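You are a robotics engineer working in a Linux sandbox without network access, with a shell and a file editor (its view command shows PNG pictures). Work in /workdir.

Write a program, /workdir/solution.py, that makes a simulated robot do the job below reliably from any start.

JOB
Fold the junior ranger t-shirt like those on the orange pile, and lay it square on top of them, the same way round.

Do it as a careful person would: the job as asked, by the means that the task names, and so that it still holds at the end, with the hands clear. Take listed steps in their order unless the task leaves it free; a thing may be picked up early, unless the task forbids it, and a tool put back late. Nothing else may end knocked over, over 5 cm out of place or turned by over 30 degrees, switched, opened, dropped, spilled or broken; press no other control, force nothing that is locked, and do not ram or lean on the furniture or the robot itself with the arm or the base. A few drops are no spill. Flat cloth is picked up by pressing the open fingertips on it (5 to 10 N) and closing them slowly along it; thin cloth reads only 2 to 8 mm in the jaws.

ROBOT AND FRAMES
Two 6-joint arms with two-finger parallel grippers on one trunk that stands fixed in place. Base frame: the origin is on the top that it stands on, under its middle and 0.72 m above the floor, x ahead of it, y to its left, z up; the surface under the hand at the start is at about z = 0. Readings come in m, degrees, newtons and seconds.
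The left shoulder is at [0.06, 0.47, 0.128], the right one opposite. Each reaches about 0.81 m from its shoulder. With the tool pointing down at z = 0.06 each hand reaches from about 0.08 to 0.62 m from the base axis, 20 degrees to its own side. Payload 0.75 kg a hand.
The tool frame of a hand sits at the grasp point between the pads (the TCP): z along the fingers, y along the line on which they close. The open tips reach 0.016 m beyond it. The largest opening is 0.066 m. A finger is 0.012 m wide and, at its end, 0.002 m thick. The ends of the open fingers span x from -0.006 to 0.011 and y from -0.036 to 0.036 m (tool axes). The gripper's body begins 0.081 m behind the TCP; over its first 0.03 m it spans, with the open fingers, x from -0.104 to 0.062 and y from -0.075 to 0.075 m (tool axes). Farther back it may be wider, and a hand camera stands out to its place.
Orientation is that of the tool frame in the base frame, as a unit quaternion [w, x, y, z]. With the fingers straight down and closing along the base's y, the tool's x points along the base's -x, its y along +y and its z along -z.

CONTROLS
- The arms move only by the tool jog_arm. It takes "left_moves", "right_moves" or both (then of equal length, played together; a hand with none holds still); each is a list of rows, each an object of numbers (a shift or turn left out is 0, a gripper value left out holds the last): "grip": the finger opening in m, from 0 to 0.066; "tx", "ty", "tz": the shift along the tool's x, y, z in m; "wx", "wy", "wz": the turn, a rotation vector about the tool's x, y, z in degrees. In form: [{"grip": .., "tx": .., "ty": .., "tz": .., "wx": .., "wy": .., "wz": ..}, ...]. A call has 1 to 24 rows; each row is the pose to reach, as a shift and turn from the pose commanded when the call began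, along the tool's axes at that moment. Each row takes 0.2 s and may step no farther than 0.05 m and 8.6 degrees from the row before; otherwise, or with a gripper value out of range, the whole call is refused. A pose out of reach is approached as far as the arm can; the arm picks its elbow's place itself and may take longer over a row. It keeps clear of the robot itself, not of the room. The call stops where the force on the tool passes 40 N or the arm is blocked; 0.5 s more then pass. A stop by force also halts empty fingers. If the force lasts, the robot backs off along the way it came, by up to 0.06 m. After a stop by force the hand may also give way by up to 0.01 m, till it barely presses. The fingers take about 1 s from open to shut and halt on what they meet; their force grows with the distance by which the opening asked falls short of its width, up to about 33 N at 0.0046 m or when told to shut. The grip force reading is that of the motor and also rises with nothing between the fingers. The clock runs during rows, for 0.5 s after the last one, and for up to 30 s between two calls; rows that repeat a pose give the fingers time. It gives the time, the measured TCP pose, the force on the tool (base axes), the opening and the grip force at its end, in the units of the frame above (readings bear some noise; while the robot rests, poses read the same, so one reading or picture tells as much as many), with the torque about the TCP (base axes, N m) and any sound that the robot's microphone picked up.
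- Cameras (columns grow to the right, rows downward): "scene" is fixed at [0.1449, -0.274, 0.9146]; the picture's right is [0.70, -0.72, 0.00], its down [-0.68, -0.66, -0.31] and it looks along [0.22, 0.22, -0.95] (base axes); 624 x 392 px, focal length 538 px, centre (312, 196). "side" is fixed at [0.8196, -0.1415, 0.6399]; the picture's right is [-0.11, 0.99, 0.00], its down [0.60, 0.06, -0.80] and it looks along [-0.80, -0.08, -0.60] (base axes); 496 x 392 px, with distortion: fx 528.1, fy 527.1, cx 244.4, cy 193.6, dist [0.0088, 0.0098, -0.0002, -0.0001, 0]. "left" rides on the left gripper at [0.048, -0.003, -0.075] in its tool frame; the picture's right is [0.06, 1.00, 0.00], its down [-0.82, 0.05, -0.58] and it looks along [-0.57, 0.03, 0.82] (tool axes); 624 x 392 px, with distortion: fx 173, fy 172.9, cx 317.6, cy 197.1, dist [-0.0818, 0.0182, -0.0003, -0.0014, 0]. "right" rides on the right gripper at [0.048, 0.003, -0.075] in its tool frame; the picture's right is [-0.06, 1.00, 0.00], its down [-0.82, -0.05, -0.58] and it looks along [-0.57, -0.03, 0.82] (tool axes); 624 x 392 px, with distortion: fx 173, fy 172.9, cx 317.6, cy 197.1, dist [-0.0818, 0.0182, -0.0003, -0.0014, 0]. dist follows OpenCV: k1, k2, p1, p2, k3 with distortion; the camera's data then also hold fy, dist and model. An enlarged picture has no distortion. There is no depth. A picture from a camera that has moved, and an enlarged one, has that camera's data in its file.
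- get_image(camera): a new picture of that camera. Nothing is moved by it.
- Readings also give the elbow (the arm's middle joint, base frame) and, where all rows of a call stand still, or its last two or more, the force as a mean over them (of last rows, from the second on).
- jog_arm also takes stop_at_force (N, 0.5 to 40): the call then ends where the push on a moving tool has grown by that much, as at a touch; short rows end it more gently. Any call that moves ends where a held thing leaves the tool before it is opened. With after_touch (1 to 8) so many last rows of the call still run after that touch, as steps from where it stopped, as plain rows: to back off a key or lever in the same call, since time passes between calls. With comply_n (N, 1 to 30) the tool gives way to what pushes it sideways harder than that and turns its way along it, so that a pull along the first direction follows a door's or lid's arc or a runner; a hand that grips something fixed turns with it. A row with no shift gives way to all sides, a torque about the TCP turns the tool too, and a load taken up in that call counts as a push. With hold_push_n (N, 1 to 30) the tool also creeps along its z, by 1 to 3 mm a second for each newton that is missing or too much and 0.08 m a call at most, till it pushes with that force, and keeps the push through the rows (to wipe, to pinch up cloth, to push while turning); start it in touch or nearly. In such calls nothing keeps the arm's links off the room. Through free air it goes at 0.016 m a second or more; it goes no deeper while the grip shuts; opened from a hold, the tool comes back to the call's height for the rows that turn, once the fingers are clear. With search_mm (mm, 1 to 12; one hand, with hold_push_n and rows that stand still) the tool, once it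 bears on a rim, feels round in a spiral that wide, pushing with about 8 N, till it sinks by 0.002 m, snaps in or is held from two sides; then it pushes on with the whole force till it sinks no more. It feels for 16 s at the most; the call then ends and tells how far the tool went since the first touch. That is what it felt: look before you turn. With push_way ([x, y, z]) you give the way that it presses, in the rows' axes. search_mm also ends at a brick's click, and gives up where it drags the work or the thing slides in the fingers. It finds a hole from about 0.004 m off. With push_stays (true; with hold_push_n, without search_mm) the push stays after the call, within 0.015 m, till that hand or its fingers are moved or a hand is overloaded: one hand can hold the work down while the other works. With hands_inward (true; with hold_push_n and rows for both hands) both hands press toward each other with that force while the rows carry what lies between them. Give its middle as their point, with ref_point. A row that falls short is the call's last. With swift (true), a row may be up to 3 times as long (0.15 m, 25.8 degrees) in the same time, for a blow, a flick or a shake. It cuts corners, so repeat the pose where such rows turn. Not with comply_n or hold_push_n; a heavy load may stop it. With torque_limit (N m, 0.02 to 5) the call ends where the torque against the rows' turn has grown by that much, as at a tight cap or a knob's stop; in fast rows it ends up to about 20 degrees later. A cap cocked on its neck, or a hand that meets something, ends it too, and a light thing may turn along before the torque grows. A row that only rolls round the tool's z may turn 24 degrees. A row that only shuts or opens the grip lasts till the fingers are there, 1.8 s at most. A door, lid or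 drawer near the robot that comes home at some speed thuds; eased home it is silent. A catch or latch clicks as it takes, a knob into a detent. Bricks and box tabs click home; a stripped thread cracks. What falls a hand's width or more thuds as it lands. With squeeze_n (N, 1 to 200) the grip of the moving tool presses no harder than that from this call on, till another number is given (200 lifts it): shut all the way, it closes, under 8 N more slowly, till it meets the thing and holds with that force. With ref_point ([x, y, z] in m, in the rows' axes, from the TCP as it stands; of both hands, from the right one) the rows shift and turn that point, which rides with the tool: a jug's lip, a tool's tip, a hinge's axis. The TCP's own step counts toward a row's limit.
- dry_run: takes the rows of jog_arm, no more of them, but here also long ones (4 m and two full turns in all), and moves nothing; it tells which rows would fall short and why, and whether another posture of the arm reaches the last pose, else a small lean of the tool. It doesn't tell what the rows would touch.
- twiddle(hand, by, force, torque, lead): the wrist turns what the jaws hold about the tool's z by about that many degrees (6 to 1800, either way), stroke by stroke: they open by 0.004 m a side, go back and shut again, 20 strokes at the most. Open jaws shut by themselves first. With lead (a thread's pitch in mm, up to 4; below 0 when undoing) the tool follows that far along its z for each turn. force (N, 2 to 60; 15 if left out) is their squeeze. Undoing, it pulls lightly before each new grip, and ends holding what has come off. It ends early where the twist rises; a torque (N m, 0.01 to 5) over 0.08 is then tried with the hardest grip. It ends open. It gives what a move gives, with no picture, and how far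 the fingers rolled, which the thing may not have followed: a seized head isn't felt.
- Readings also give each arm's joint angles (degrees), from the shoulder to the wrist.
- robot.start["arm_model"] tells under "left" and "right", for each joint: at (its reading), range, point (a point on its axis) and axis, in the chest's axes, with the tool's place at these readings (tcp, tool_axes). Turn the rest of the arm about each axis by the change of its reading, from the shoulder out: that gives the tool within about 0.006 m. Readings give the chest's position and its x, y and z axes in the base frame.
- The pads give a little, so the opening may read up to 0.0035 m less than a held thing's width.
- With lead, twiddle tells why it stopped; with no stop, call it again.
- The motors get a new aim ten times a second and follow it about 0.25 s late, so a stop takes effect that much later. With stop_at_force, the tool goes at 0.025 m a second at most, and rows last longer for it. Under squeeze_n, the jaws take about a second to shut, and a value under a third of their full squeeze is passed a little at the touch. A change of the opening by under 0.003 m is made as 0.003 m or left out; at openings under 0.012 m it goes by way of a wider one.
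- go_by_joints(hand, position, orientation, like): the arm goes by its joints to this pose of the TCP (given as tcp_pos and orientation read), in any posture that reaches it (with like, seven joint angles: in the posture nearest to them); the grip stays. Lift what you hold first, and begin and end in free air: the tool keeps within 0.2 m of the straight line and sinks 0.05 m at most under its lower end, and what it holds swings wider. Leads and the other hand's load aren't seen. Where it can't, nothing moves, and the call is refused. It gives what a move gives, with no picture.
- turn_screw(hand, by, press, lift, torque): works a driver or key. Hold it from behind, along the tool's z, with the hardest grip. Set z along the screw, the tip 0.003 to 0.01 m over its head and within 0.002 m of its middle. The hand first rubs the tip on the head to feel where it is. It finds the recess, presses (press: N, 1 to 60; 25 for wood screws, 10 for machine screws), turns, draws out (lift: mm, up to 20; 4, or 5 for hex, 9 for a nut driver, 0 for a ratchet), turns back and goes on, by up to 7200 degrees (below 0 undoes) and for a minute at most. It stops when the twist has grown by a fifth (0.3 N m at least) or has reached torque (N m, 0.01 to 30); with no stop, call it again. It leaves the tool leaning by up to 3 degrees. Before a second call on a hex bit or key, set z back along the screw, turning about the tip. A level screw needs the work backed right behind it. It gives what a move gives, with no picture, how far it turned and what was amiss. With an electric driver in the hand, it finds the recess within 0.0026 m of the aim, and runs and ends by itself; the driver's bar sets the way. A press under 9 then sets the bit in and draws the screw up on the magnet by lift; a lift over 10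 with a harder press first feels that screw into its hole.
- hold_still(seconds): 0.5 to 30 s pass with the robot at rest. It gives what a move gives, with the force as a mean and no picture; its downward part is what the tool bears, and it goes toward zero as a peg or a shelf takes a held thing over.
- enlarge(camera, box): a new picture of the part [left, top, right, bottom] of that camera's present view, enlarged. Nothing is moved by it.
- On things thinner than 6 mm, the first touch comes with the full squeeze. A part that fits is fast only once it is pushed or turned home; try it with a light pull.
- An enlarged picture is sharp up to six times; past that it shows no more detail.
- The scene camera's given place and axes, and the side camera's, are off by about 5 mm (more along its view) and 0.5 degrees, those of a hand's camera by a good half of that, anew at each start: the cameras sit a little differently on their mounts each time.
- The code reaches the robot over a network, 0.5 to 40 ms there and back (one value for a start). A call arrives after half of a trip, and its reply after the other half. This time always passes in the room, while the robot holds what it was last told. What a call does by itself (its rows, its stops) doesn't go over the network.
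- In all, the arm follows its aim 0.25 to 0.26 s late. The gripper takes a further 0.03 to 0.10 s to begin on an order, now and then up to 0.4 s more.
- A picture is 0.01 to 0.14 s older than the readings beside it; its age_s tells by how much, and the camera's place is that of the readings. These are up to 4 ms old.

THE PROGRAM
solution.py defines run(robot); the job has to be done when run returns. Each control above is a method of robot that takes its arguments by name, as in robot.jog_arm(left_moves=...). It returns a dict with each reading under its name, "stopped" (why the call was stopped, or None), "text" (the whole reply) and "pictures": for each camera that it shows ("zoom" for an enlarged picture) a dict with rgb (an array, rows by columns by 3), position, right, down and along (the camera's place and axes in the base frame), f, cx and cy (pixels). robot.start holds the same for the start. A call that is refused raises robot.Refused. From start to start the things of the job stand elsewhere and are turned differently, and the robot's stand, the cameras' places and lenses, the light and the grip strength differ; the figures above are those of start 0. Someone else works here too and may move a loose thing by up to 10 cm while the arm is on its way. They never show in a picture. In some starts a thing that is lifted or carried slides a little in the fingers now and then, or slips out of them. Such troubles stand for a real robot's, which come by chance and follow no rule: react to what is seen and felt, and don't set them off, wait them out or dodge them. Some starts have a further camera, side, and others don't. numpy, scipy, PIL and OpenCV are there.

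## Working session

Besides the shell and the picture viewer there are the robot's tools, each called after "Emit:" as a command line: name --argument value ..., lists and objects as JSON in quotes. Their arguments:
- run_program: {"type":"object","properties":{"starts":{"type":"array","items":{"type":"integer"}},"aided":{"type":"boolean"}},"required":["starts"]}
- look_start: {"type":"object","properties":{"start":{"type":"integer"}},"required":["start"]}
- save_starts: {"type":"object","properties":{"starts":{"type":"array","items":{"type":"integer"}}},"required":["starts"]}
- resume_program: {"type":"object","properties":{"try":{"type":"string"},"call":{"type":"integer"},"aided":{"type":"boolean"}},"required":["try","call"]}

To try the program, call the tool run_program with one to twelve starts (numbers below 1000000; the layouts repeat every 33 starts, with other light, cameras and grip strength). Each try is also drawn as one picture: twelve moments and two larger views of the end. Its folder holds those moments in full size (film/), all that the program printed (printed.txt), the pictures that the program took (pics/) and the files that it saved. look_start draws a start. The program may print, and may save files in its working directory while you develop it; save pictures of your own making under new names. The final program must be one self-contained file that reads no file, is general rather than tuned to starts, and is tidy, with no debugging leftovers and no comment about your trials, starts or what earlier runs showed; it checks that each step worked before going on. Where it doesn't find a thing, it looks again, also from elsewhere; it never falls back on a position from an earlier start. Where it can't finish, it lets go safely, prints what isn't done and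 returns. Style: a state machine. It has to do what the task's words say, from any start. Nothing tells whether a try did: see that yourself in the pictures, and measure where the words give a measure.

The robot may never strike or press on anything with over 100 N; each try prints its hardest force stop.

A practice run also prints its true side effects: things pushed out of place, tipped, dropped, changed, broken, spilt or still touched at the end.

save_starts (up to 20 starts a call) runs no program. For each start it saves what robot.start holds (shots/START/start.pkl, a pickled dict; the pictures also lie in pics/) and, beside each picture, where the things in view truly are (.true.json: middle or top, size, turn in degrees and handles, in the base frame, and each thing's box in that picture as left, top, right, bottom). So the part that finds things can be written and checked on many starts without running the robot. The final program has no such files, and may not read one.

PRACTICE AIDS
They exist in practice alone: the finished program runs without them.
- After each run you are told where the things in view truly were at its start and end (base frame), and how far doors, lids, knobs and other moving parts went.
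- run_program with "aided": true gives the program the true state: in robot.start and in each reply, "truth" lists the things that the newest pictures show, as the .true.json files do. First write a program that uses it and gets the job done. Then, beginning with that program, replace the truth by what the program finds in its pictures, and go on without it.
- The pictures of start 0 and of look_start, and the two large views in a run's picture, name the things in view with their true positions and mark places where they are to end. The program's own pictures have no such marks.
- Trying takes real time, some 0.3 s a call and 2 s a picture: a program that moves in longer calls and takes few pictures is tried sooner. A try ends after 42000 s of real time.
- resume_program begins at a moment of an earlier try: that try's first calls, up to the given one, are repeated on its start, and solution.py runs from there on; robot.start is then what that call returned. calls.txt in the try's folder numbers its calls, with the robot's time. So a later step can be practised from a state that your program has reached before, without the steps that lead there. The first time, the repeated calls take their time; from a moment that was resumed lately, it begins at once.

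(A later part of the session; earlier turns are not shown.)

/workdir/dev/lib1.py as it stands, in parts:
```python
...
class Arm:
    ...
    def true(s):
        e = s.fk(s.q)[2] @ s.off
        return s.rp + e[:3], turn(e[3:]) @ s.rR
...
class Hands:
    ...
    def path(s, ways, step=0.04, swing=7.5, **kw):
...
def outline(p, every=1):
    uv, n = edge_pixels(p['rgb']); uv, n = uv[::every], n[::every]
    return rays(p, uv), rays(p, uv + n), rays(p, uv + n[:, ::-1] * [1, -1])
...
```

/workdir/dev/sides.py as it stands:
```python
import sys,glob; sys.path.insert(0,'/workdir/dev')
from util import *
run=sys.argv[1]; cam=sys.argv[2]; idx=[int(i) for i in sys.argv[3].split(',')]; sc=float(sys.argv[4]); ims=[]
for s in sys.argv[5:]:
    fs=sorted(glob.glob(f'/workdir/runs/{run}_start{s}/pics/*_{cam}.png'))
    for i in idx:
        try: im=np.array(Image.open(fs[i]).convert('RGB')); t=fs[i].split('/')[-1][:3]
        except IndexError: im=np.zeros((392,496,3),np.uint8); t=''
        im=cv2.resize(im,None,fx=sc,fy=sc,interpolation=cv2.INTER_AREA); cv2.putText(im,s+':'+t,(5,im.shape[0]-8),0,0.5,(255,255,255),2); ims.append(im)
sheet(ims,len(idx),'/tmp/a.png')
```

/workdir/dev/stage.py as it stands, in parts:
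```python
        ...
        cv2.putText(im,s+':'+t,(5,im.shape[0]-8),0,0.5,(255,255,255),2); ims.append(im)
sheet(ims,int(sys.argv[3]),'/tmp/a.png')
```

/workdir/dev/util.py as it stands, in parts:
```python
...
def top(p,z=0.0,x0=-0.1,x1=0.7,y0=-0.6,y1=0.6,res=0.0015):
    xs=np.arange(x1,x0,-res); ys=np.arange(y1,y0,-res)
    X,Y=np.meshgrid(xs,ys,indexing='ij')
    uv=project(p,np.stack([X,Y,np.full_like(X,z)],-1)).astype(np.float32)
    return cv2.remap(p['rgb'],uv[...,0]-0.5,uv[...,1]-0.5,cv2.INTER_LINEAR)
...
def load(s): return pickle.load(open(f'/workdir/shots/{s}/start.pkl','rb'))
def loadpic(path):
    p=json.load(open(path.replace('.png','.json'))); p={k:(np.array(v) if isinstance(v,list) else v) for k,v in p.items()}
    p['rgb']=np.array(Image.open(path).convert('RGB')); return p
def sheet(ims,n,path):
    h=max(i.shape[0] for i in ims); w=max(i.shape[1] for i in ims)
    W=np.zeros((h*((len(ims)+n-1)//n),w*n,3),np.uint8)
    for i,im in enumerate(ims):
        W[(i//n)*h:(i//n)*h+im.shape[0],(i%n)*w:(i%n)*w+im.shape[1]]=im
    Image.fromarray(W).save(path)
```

```bash
cd /workdir; cat dev/fake.py dev/stage.py dev/show.py; for s in 1 5 6 7 19 22 26; do ls runs/009_start$s/pics | tail -2 | tr '\n' ' '; done; cat runs/009_start3/log.txt | cut -c1-220; python3 - <<'E'
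import sys,glob; sys.path.insert(0,'dev')
from util import *
ims=[]
for s in (1,5,6,7,19,22,26,3):
    f=sorted(glob.glob(f'runs/009_start{s}/pics/*_left.png'))[-1]
    im=np.array(Image.open(f).convert('RGB')); cv2.putText(im,str(s),(5,380),0,0.7,(255,255,255),2); ims.append(im)
sheet(ims,2,'/tmp/a.png')
E
```

```text
import sys,os; sys.path.insert(0,'/workdir/dev')
from util import load
import numpy as np
from scipy.spatial.transform import Rotation as Rot
class Fake:
    class Refused(Exception): pass
    def __init__(s,n,Arm):
        s.start=load(n); s.a={h:Arm(s.start,h) for h in ('left','right')}; s.st=dict(s.start); s.t=0; s.trace=[]
    def jog_arm(s,hold_push_n=None,**kw):
        n=0
        for h,a in s.a.items():
            rows=kw.get(h+'_moves')
            if not rows: continue
            p0,R0=a.cp.copy(),a.cR.copy(); pp,RR=p0,R0; n=len(rows); assert n<=24
            for r in rows:
                p=p0+R0@[r['tx'],r['ty'],r['tz']]; R=R0@Rot.from_rotvec([r['wx'],r['wy'],r['wz']],degrees=True).as_matrix()
                assert np.linalg.norm(p-pp)<=0.05 and np.degrees(Rot.from_matrix(RR.T@R).magnitude())<=8.6,(p,pp)
                pp,RR=p,R; q0=a.q; a.q,_,miss=a.ik(p,R,a.q); s.trace.append((s.t,h,p,R,a.q.copy(),miss,np.abs(a.q-q0).max()))
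                if 'grip' in r: a.width=max(r['grip'],0.003)
            if hold_push_n and a.width>0.01: p=p+R[:,2]*0.01
            a.cp,a.cR=p,R; q=np.zeros(7); q[a.k]=a.q; x=Rot.from_matrix(R).as_quat()
            s.st.update({h+'_tcp_pos':p,h+'_orientation':[x[3],*x[:3]],h+'_joint angles':q,h+'_width':a.width})
        s.t+=0.2*n+0.5; s.st.update(clock=s.t,stopped=None); return dict(s.st)
    def get_image(s,camera): return {'pictures':{camera:{}}}
def low(p,R):
    c=np.array([[x,y,z] for x in (-0.104,0.062) for y in (-0.075,0.075) for z in (-0.081,-0.111)]); return p+c@R.T
if __name__=='__main__':
    G={}; exec(open('/workdir/solution.py').read(),G); os.chdir('/tmp')
    G['survey']=lambda H:(H.go(left=((0.42,0.04,0.09),G['pose'](-168),None),right=((0.12,-0.08,0.09),G['pose'](12),None)) and None) or (np.array([0.4905,-0.053,0]),12.)
    G['edges']=lambda *a:(0,0); G['side']=lambda P,N,p,q,gate=0:(np.array(p),np.array(q)); G['snap']=lambda *a:0; G['box_edges']=lambda *a:(0,0)
    for n in map(int,sys.argv[1:]):
        open('log.txt','w'); f=Fake(n,G['Arm']); G['run'](f)
        L=open('log.txt').read().split('\n'); print(n,'t',round(f.t),[l for l in L if l.startswith('pitch')],'unreach',sum(l.startswith('UNR') for l in L),'jump',round(max(t[6] for t in f.trace)))
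        seen=set()
        for t in f.trace:
            if (t[5]>0.003 or t[6]>25) and (t[0],t[1]) not in seen: seen.add((t[0],t[1])); print('   ',round(t[0],1),t[1],t[2].round(3),t[4].round(),round(t[5],3),round(t[6]))
import sys,glob; sys.path.insert(0,'/workdir/dev')
from util import *
run=sys.argv[1]; ims=[]
starts=sys.argv[4:]; idx=[int(i) for i in sys.argv[2].split(',')]
for s in starts:
    d=f'/workdir/runs/{run}_start{s}'; fs=sorted(glob.glob(d+'/pics/*_scene.png'))
    for i in idx:
        try: p=loadpic(fs[i]); im=top(p,0.01,0.08,0.58,-0.42,0.12,0.0018); t=fs[i].split('/')[-1][:3]
        except IndexError: im=np.zeros((278,300,3),np.uint8); t=''
        cv2.putText(im,s+':'+t,(5,im.shape[0]-8),0,0.5,(255,255,255),2); ims.append(im)
sheet(ims,int(sys.argv[3]),'/tmp/a.png')
import sys,glob; sys.path.insert(0,'/workdir/dev')
from util import *
def tv(p,z=0.005): return grid(top(p,z,0.05,0.62,-0.45,0.2,0.0014),0.05,0.62,-0.45,0.2,0.0014)
if __name__=='__main__':
    run=sys.argv[1]; cam=sys.argv[2]; idx=[int(i) for i in sys.argv[3].split(',')]; n=int(sys.argv[4]); starts=sys.argv[5:]
    ims=[]
    for d in ([f'/workdir/runs/{run}_start{s}' for s in starts] or sorted(glob.glob(f'/workdir/runs/{run}_*'))):
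        fs=sorted(glob.glob(d+f'/pics/*_{"scene" if cam=="top" else cam}.png'))
        for i in idx:
            try: p=loadpic(fs[i])
            except IndexError: continue
            im=tv(p) if cam=='top' else p['rgb'].copy()
            cv2.putText(im,d.split('start')[-1]+':'+fs[i].split('/')[-1][:3],(5,im.shape[0]-8),0,0.6,(255,255,255),2); ims.append(im)
    sheet(ims,n,'/tmp/a.png')
038_left.json 038_left.png 038_left.json 038_left.png 038_left.json 038_left.png 038_left.json 038_left.png 038_left.json 038_left.png 038_left.json 038_left.png 028_left.json 028_left.png (0.04, 0.15, 88, 0.066, 9, 0.072, 0.0, 0.19, 45)
cal [-1.368 -0.624  0.014  0.594  0.313 -2.661] [-0.35  -0.582 -0.423  2.666 -2.263 -0.356] [183, 127, 259, 180] 0.5250161785602802
shirt [ 0.501 -0.044] 12.50032658002165 0.16736392080379422
[  14s 12] hover  | l [0.262 0.055 0.038] e[ 2 -2  8] r[-0.6 -0.4 -0.4] F[ 1 -1  4] w40.0 | r [ 0.327 -0.234  0.034] e[1 2 4] r[ 0.2 -0.3  0. ] F[1 1 4] w40.0
[ 110s 14] pressed  | l [0.264 0.053 0.023] e[ 3 -4 -7] r[-1.3 -0.8 -0.4] F[-2  1  9] w40.0 | r [ 0.328 -0.233  0.022] e[ 2  3 -8] r[ 0.5 -0.6  0.1] F[ 0  1 11] w40.0
[ 332s 21] shut  | l [0.263 0.051 0.023] e[ 2 -5 -7] r[-1.6 -0.8 -0.1] F[ 1 -3 12] w3.6 | r [ 0.329 -0.233  0.022] e[ 3  4 -8] r[ 0.9 -0.9  0.1] F[-2 -1 10] w4.8
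[ 362s 22] raised  | l [0.261 0.058 0.048] e[  0   2 -27] r[ 1.   0.4 -0.1] F[ 1 -2 -6] w3.4 | r [ 0.323 -0.238  0.052] e[ -3  -1 -23] r[-0.5  0.8  0.1] F[ 0  0 -7] w4.5
[ 422s 24] hang  | l [0.262 0.058 0.297] e[1 4 9] r[-0.4 -0.3  0.1] F[ -8  14 -10] w3.4 | r [ 0.325 -0.234  0.294] e[ 0 -1  6] r[-0.1  0.1  0.2] F[-7 -7 -7] w4.5
[ 567s 31] half  | l [ 0.127 -0.151  0.12 ] e[ 2  0 -2] r[ 1.  -0.1  0.1] F[  2 -18  -2] w3.4 | r [ 0.418 -0.159  0.127] e[0 2 5] r[0.2 0.4 0.2] F[-12 -16  -4] w4.5
[ 652s 33] down  | l [ 0.129 -0.028  0.033] e[1 3 4] r[ 0.8 -0.1  0.3] F[  2 -10  -4] w3.4 | r [ 0.422 -0.046  0.033] e[ 1 -3  3] r[-0.7  0.3 -0. ] F[-11 -15   1] w4.5
[ 706s 36] off  | l [ 0.128 -0.012  0.125] e[-1  3  1] r[ 0.7 -0.3 -0.2] F[ 0  0 -6] w30.5 | r [ 0.418 -0.038  0.112] e[  0  -1 -16] r[-1.5  0.9  0. ] F[ 4  7 -4] w29.7
pile [0.277 0.253 0.   ] -11.5 w 0.16998255598231446
[ 721s 49] pushed  | l [0.241 0.21  0.024] e[ 0  3 -1] r[-0.5 -0.   0. ] F[-4  6  1] w66.1 | r [ 0.361 -0.36   0.157] e[ 1  0 -3] r[0.2 0.4 0.5] F[ 6  2 -1] w29.7
pile [0.276 0.121 0.   ] 11.4 w 0.1695076644584189
(array([ 0.416, -0.032,  0.   ]), array([ 0.136, -0.014,  0.   ])) (array([ 0.437, -0.106,  0.   ]), array([ 0.443, -0.056,  0.   ]))
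pitch -12.0
[ 738s 60] hover  | l [ 0.374 -0.048  0.038] e[ 4 -2  5] r[-0.4 -0.2  0.2] F[0 0 3] w66.1 | r [ 0.36  -0.221  0.041] e[ 1 -1  8] r[-0.1 -0.3 -0. ] F[2 0 4] w65.5
[ 810s 63] pressed  | l [ 0.377 -0.054  0.026] e[ 7 -8 -8] r[-1.4 -0.7  0.4] F[-2  6 12] w66.1 | r [ 0.362 -0.215  0.026] e[ 3  5 -7] r[ 0.5 -0.9 -0.4] F[4 1 9] w65.8
[ 983s 69] shut  | l [ 0.372 -0.059  0.026] e[  2 -13  -7] r[-2.  -0.7 -0.2] F[ 1 -3 12] w7.8 | r [ 0.36  -0.212  0.026] e[ 1  8 -7] r[ 1.  -0.7 -0.1] F[-2 -1 14] w7.0
[1002s 70] raised  | l [ 0.37  -0.052  0.046] e[  0  -7 -33] r[ 0.4  0.6 -0.7] F[-4  4 -4] w7.3 | r [ 0.355 -0.217  0.055] e[ -4   4 -23] r[-0.6  1.   0.1] F[ 0  1 -7] w7.0
[1065s 73] hang  | l [ 0.305 -0.017  0.397] e[ 3 -5 -9] r[1.2 0.8 0.4] F[  4 -10   3] w7.3 | r [ 0.296 -0.174  0.413] e[ 1 -5  6] r[-0.3 -0.1 -0. ] F[ -8  -9 -15] w7.0
[1191s 80] turn  | l [0.344 0.229 0.244] e[4 0 5] r[-0.1  0.7 -0.2] F[11 -9  4] w7.0 | r [0.189 0.191 0.239] e[ 1 -4  2] r[-1.1 -0.3  0.2] F[ -2 -11  -2] w6.7
[1248s 82] half  | l [0.363 0.122 0.153] e[2 2 9] r[-0.5  0.2 -0.1] F[-10  13  -4] w7.0 | r [0.208 0.091 0.137] e[-2  4 -6] r[-2.  -0.3  0.5] F[ 5 14 -2] w6.7
[1301s 84] down  | l [0.38  0.044 0.081] e[3 0 1] r[-0.1  0.   0.2] F[1 0 3] w7.0 | r [0.222 0.007 0.08 ] e[-4 -2  2] r[-1.   0.1  0.6] F[ 4 11 -2] w6.7
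[1341s 87] off  | l [0.382 0.04  0.163] e[  1   1 -16] r[1.3 0.8 0.2] F[ 4 -4 -3] w30.2 | r [ 0.222 -0.015  0.175] e[ 0 -7  4] r[-0.5 -0.1  0.2] F[-2 -9 -4] w29.7
```

View /tmp/a.png

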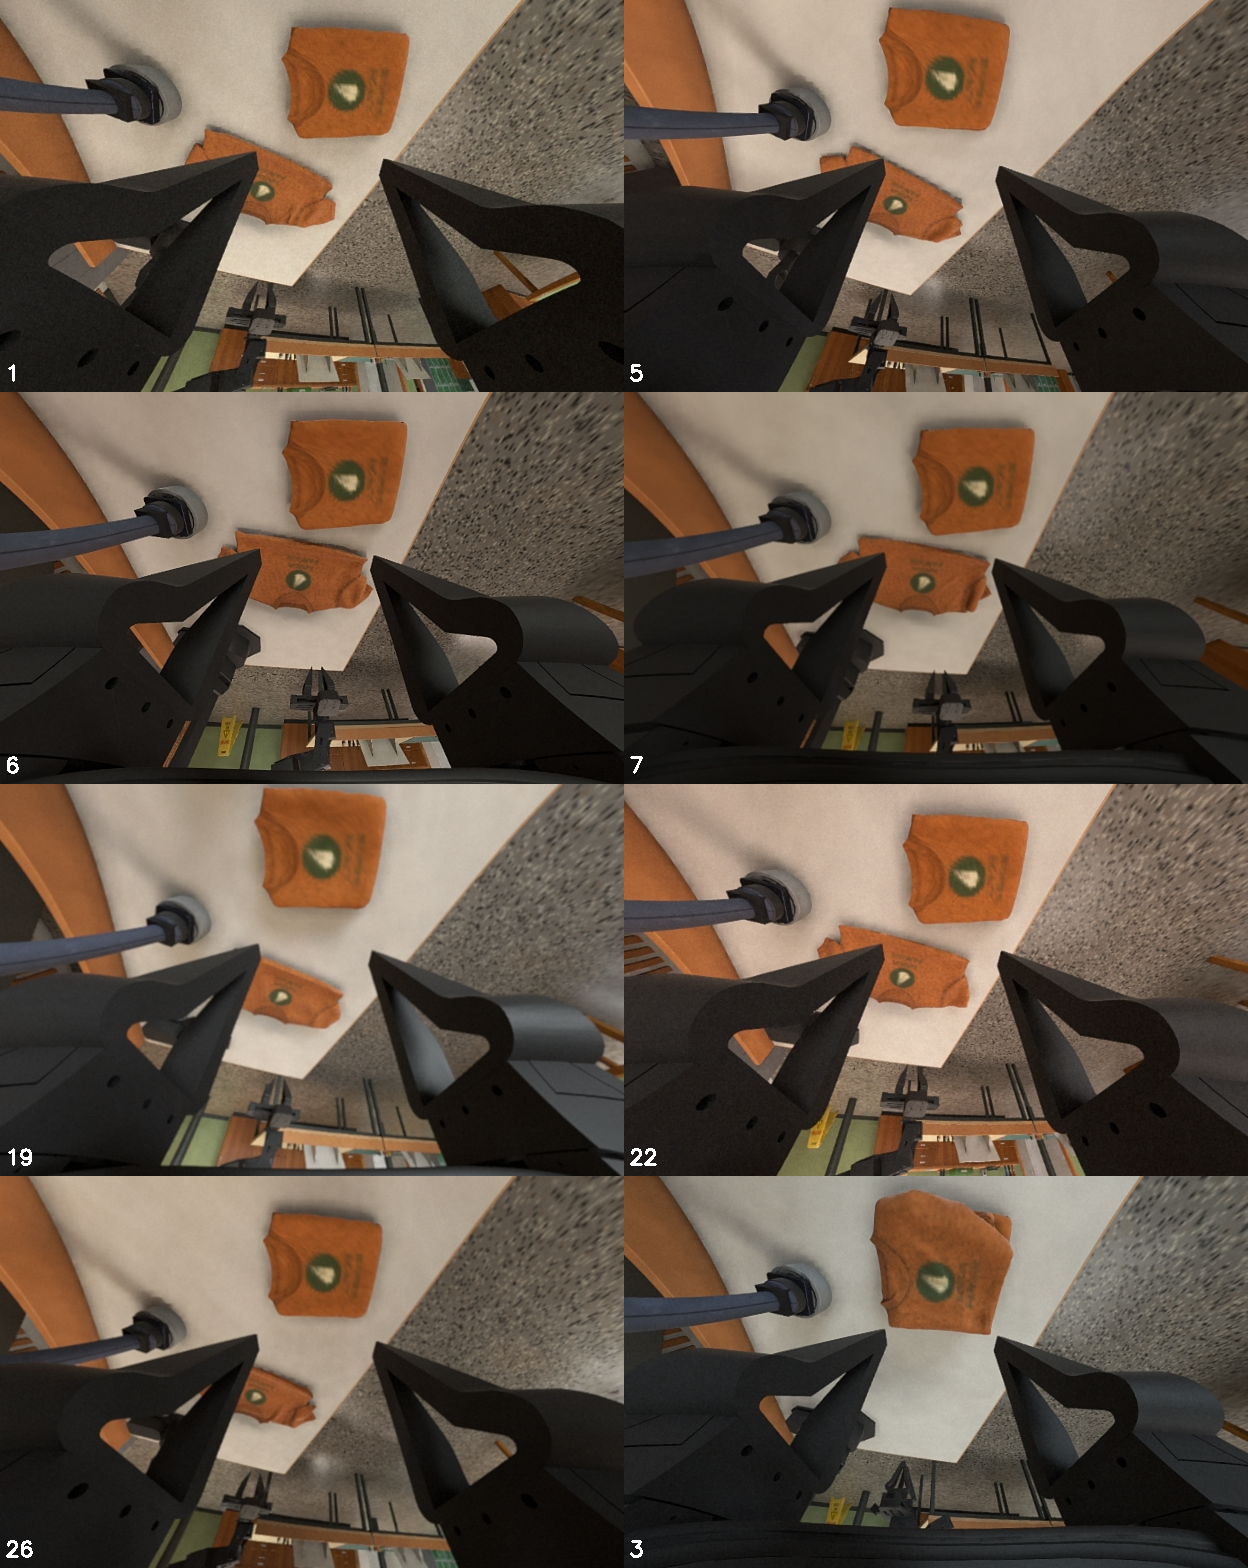

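```bash
cd /workdir; ls runs/009_start3 runs/009_start3/film; cat runs/009_start3/printed.txt | head; tail -5 runs/009_start3/calls.txt | cut -c1-200; ls shots/3 shots/3/pics; cat shots/3/pics/*scene.true.json
```

```text
runs/009_start3:
calls.txt
film
film.png
log.txt
pics
printed.txt
solution.py

runs/009_start3/film:
00_0s.png
01_8s.png
02_15s.png
03_28s.png
04_39s.png
05_49s.png
06_58s.png
07_63s.png
08_77s.png
09_85s.png
10_92s.png
11_95s.png
56 92.0 s jog_arm
57 92.0 s get_image
58 94.8 s jog_arm
59 94.8 s get_image
60 94.8 s get_image
shots/3:
pics
start.pkl

shots/3/pics:
000_left.json
000_left.png
000_left.true.json
000_right.json
000_right.png
000_right.true.json
000_scene.json
000_scene.png
000_scene.true.json
000_side.json
000_side.png
000_side.true.json
{"time_s": 0.0, "things": [{"name": "orange t-shirt", "centre": [0.264, -0.101, 0.002], "corners": [[0.456, 0.11, 0.002], [0.099, 0.122, 0.003], [0.204, -0.372, 0.003], [0.525, -0.216, 0.002]], "top_z": 0.008, "own_corners": [[0.525, -0.216, 0.002], [0.456, 0.11, 0.002], [0.099, 0.122, 0.003], [0.204, -0.372, 0.003]], "lies_open": 1.0, "neck": [0.066, -0.143, 0.002], "box": [161, 84, 499, 392]}, {"name": "folded orange t-shirt", "centre": [0.28, 0.242, 0.031], "size": [0.189, 0.229, 0.021], "yaw": 78.0, "tilt": 0, "foot_top_z": [0.021, 0.042], "box": [118, 33, 271, 164]}, {"name": "folded orange t-shirt", "centre": [0.282, 0.241, 0.01], "size": [0.189, 0.229, 0.021], "yaw": 75.0, "tilt": 0, "foot_top_z": [-0.002, 0.022], "box": [154, 44, 277, 168]}]}
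```

View /workdir/runs/009_start3/film.png

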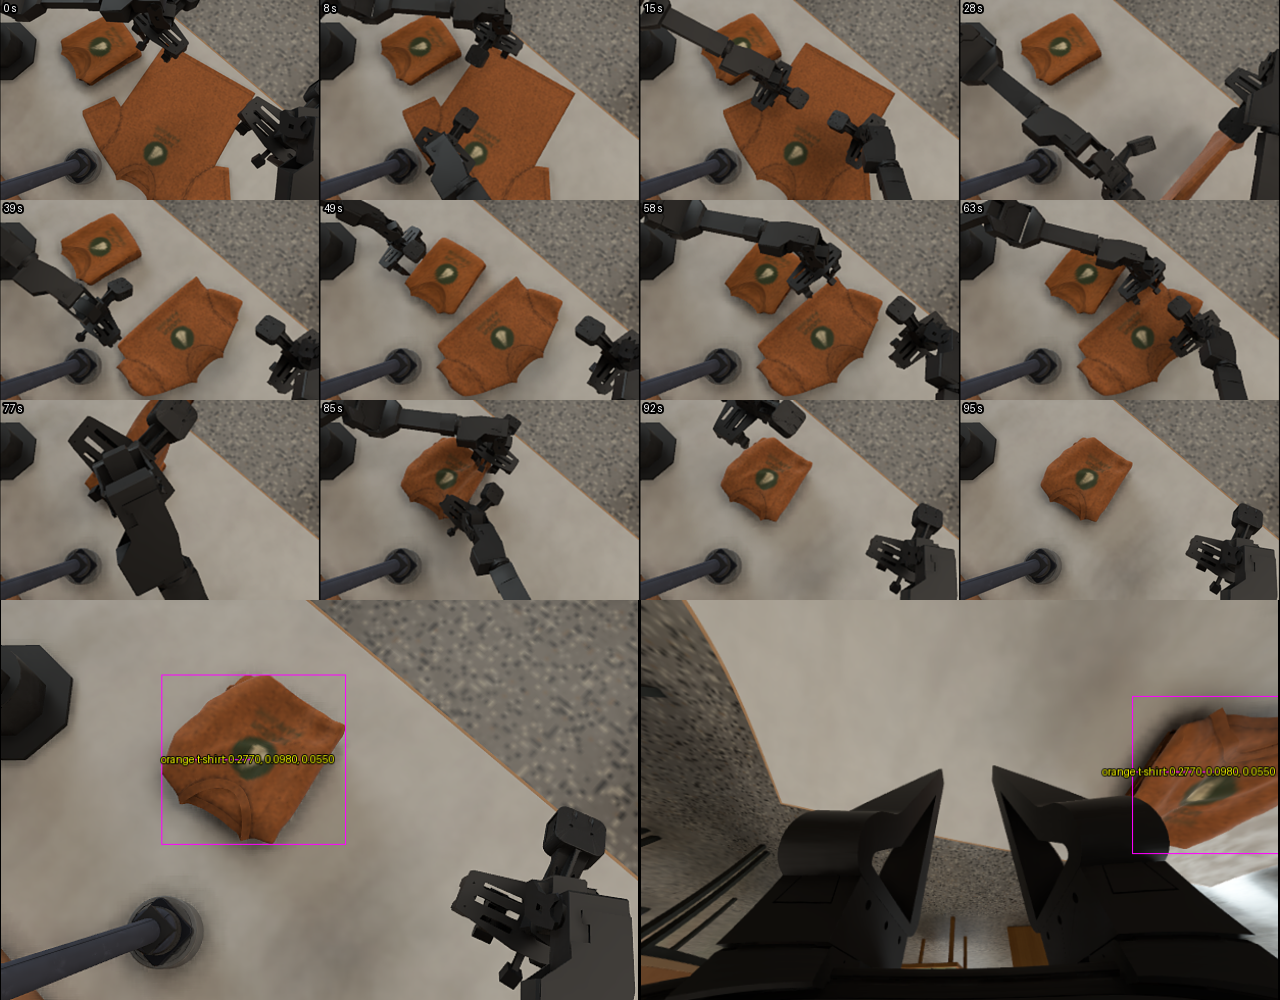

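View /workdir/start0/pics/000_scene.png

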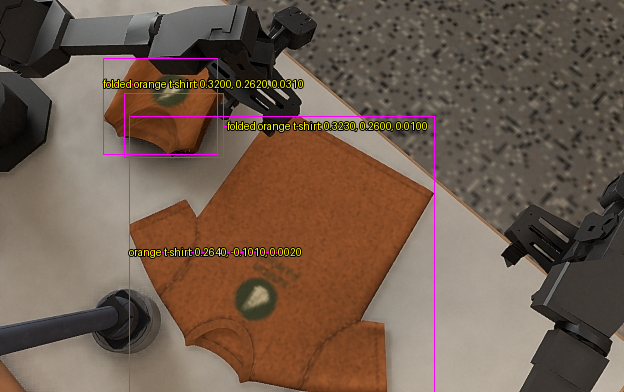

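```bash
cd /workdir; python3 - <<'E'
import sys,glob,json; sys.path.insert(0,'dev')
from util import *
ims=[]
for s in (3,14,28,30):
    p=loadpic(f'shots/{s}/pics/000_scene.png'); T=json.load(open(f'shots/{s}/pics/000_scene.true.json'))['things']
    t=[t for t in T if 'size' in t]; t.sort(key=lambda t:-t['centre'][2]); c=t[0]['centre']
    r=0.0007
    im=top(p,0.036,c[0]-0.18,c[0]+0.18,c[1]-0.18,c[1]+0.18,r)
    a=np.radians(t[0]['yaw']); R=np.array([[np.cos(a),-np.sin(a)],[np.sin(a),np.cos(a)]])
    P=np.array([[1,1],[1,-1],[-1,-1],[-1,1]])*np.array(t[0]['size'][:2])/2@R.T
    cv2.polylines(im,[np.round((0.18-P[:,::-1])/r).astype(np.int32)],True,(0,255,255),1); ims.append(im); print(s,[(x['centre'],x['yaw'],x['size']) for x in t])
sheet(ims,2,'/tmp/a.png')
E
```

```text
3 [([0.28, 0.242, 0.031], 78.0, [0.189, 0.229, 0.021]), ([0.282, 0.241, 0.01], 75.0, [0.189, 0.229, 0.021])]
14 [([0.271, 0.258, 0.031], 80.0, [0.189, 0.229, 0.021]), ([0.273, 0.259, 0.01], 78.0, [0.189, 0.229, 0.021])]
28 [([0.24, 0.3, 0.031], 78.0, [0.189, 0.229, 0.021]), ([0.241, 0.3, 0.01], 76.0, [0.189, 0.229, 0.021])]
30 [([0.251, 0.279, 0.031], 64.0, [0.189, 0.229, 0.021]), ([0.252, 0.271, 0.01], 61.0, [0.189, 0.229, 0.021])]
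```

View /tmp/a.png

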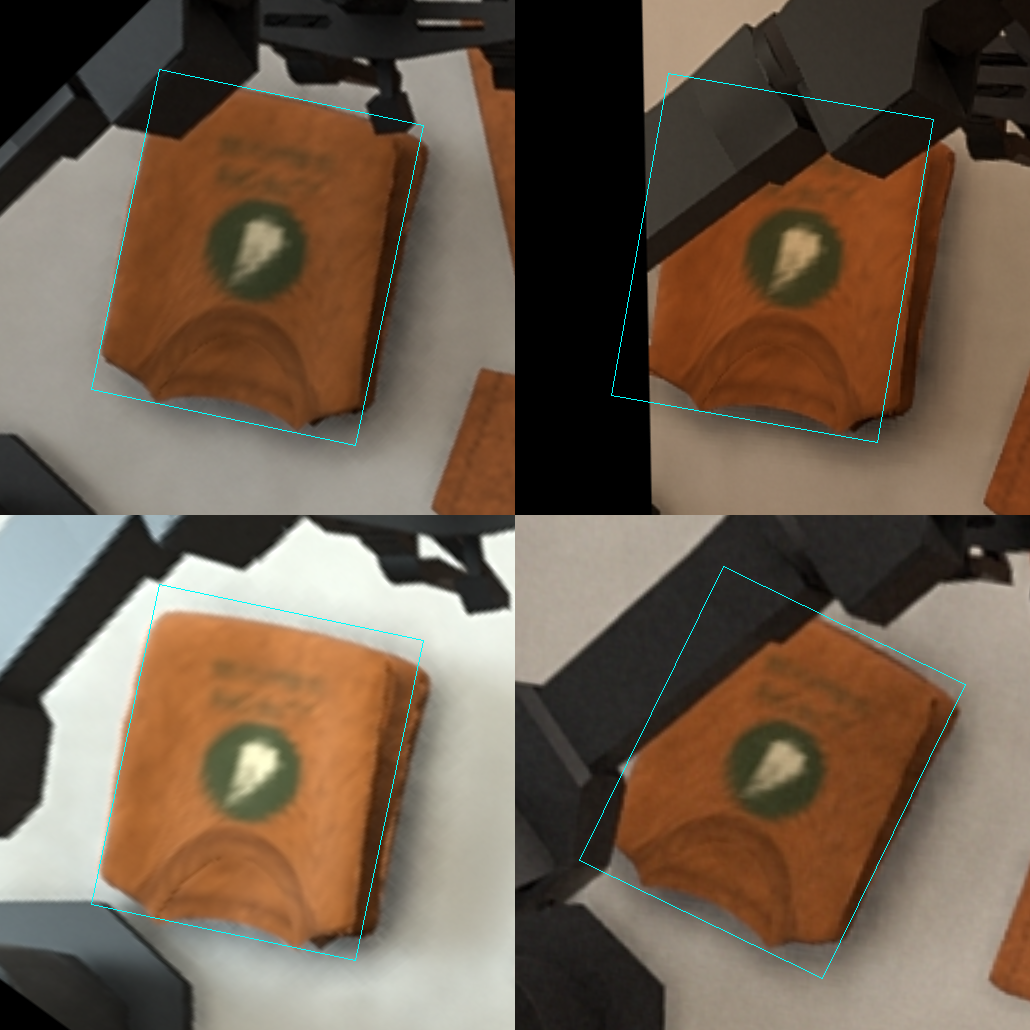

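```bash
cd /workdir; python3 dev/sides.py 009 side -5,-4,-3,-2,-1 0.7 3 11 17 12 20
```

```text
(no output)
```

View /tmp/a.png

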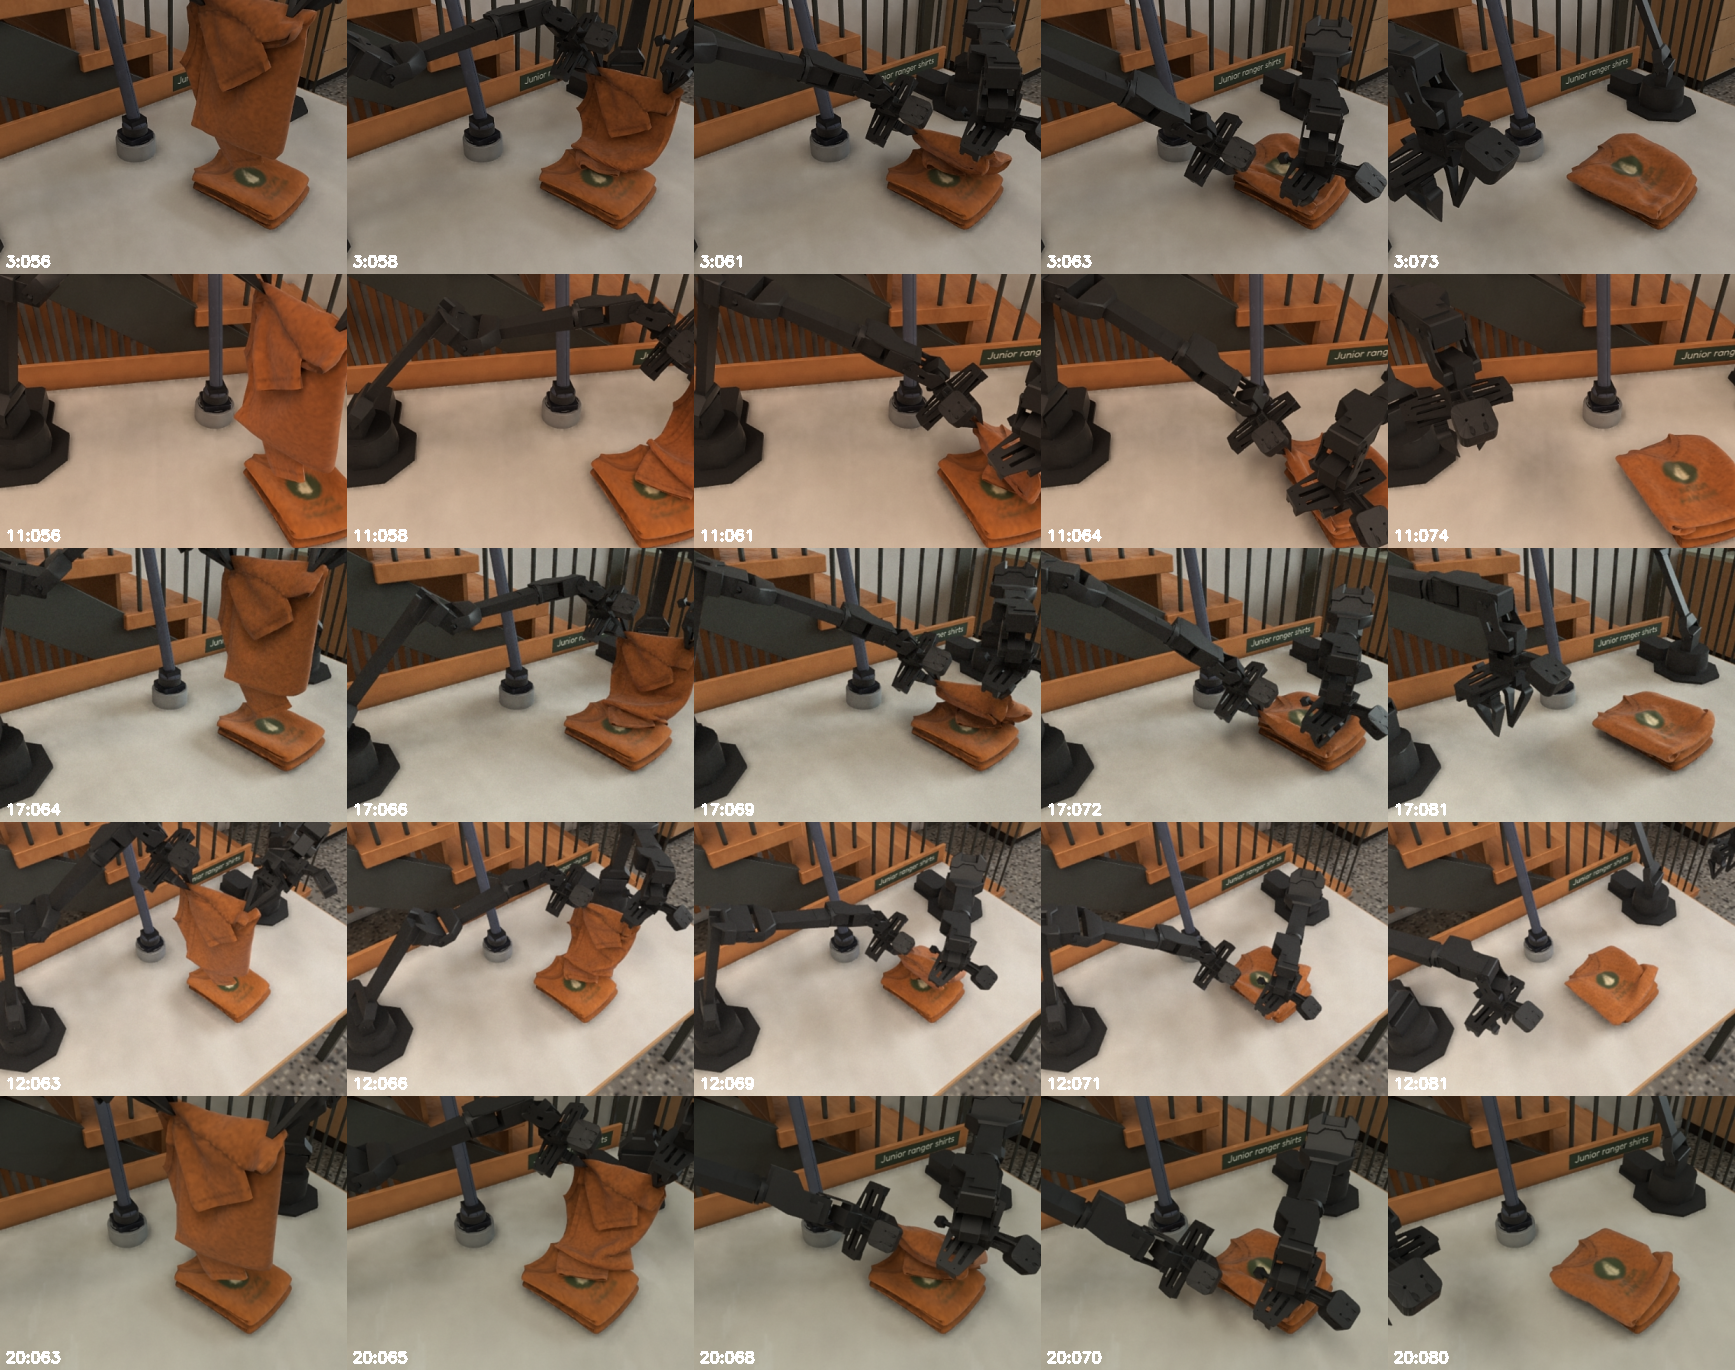

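```bash
cd /workdir; for s in 1 3 5 6 7 11 12 17 19 20 22 26; do echo -n "$s $(head -1 runs/009_start$s/log.txt) : "; grep -E "raised|hang" runs/009_start$s/log.txt | grep -oE "w[0-9.]+" | tr '\n' ' '; echo; done; python3 - <<'E'
import numpy as np
np.set_printoptions(suppress=True,precision=3,linewidth=170)
o=np.load('dev/outline.npy'); print(o.shape)
import cv2
print(cv2.approxPolyDP(o.astype(np.float32).reshape(-1,1,2),0.003,True)[:,0])
E
grep -h -E "^pile|^shirt" runs/009_start*/log.txt | head -40
```

```text
1 (0.04, 0.14, 88, 0.06, 9, 0.072, 0.02, 0.195, 45) : w3.1 w3.1 w3.1 w3.1 
3 (0.04, 0.15, 88, 0.066, 9, 0.072, 0.0, 0.19, 45) : w3.4 w4.5 w3.4 w4.5 w7.3 w7.0 w7.3 w7.0 
5 (0.045, 0.14, 88, 0.05, 9, 0.072, 0.03, 0.19, 45) : w4.0 w4.2 w4.0 w4.2 
6 (0.04, 0.13, 88, 0.06, 12, 0.072, 0.02, 0.18, 45) : w3.5 w3.6 w3.5 w3.6 
7 (0.035, 0.145, 88, 0.066, 12, 0.072, 0.01, 0.2, 45) : w3.2 w3.8 w3.2 w3.8 
11 (0.04, 0.14, 88, 0.055, 7, 0.076, 0.04, 0.18, 45) : w2.9 w2.9 w2.9 w2.9 w7.8 w7.2 w7.5 w7.2 
12 (0.04, 0.15, 88, 0.06, 9, 0.072, 0.02, 0.195, 30) : w3.3 w4.0 w3.3 w4.0 w7.3 w5.6 w7.3 w5.6 
17 (0.045, 0.14, 88, 0.066, 7, 0.076, 0.03, 0.175, 45) : w3.7 w3.7 w3.7 w3.7 w7.8 w4.8 w7.5 w4.8 
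19 (0.04, 0.12, 88, 0.05, 12, 0.072, 0.01, 0.185, 45) : w3.8 w3.5 w3.7 w3.5 
20 (0.04, 0.145, 88, 0.06, 9, 0.076, 0.02, 0.19, 55) : w3.0 w3.4 w3.0 w3.4 w6.4 w6.0 w6.2 w6.0 
22 (0.035, 0.14, 88, 0.055, 15, 0.072, 0.04, 0.195, 45) : w3.8 w3.4 w3.8 w3.4 
26 (0.04, 0.14, 88, 0.066, 9, 0.08, 0.02, 0.185, 45) : w3.1 w3.1 w3.1 w3.1 
(1056, 2)
[[ 0.524 -0.211]
 [ 0.475  0.022]
 [ 0.478  0.03 ]
 [ 0.47   0.036]
 [ 0.473  0.04 ]
 [ 0.469  0.045]
 [ 0.46   0.1  ]
 [ 0.454  0.106]
 [ 0.203  0.055]
 [ 0.199  0.061]
 [ 0.208  0.093]
 [ 0.202  0.098]
 [ 0.113  0.13 ]
 [ 0.1    0.121]
 [ 0.068  0.026]
 [ 0.052 -0.072]
 [ 0.041 -0.093]
 [ 0.055 -0.107]
 [ 0.067 -0.137]
 [ 0.07  -0.182]
 [ 0.064 -0.197]
 [ 0.086 -0.221]
 [ 0.127 -0.285]
 [ 0.206 -0.373]
 [ 0.217 -0.374]
 [ 0.289 -0.305]
 [ 0.287 -0.298]
 [ 0.266 -0.273]
 [ 0.272 -0.268]
 [ 0.517 -0.216]]
shirt [ 0.499 -0.056] 11.386161272221493 0.1663854052378541
pile [0.288 0.327 0.   ] 22.5 w 0.1729510112283963
shirt [ 0.495 -0.051] 12.501945391986457 0.16641366797432422
pile [0.28  0.318 0.   ] -12.3 w 0.17025830864479155
pile [0.27  0.113 0.   ] 10.1 w 0.16816050470897306
shirt [ 0.486 -0.055] 12.05691852961361 0.16431058711617277
pile [0.331 0.38  0.   ] 1.7 w 0.1695396220670415
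pile [0.295 0.106 0.   ] 12.4 w 0.16946362264142267
pile [0.261 0.099 0.   ] 10.8 w 0.16663439476350472
shirt [ 0.493 -0.052] 11.263461773838996 0.1660262391347091
pile [0.283 0.336 0.   ] 8.9 w 0.17054832252012544
pile [0.306 0.119 0.   ] 12.4 w 0.17327571622499258
pile [0.266 0.111 0.   ] 11.4 w 0.16787074854946205
shirt [ 0.485 -0.057] 11.2242198185926 0.16442527870511087
pile [0.336 0.275 0.   ] 20.8 w 0.16841073085495417
shirt [ 0.491 -0.058] 11.323769745532573 0.16581204657504897
pile [0.301 0.278 0.   ] 15.6 w 0.1683262744340949
pile [0.328 0.141 0.   ] 18.9 w 0.1710203536847039
pile [0.264 0.12  0.   ] 20.0 w 0.16598009412810621
shirt [ 0.486 -0.056] 11.302624442463035 0.1654469215834897
pile [0.312 0.288 0.   ] 13.5 w 0.16975752096326605
shirt [ 0.492 -0.051] 11.578501012922892 0.16608704613094155
shirt [ 0.501 -0.044] 12.50032658002165 0.16736392080379422
pile [0.277 0.253 0.   ] -11.5 w 0.16998255598231446
pile [0.276 0.121 0.   ] 11.4 w 0.1695076644584189
shirt [ 0.494 -0.056] 11.472874562803993 0.16461798691321128
pile [0.328 0.256 0.   ] 27.0 w 0.1685035743024564
shirt [ 0.49  -0.046] 12.51122760614406 0.16532263734891464
pile [0.335 0.332 0.   ] -8.8 w 0.1688151979179855
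shirt [ 0.488 -0.052] 12.361812284847321 0.16739338647873775
pile [0.339 0.335 0.   ] -3.3 w 0.16814432856891784
```

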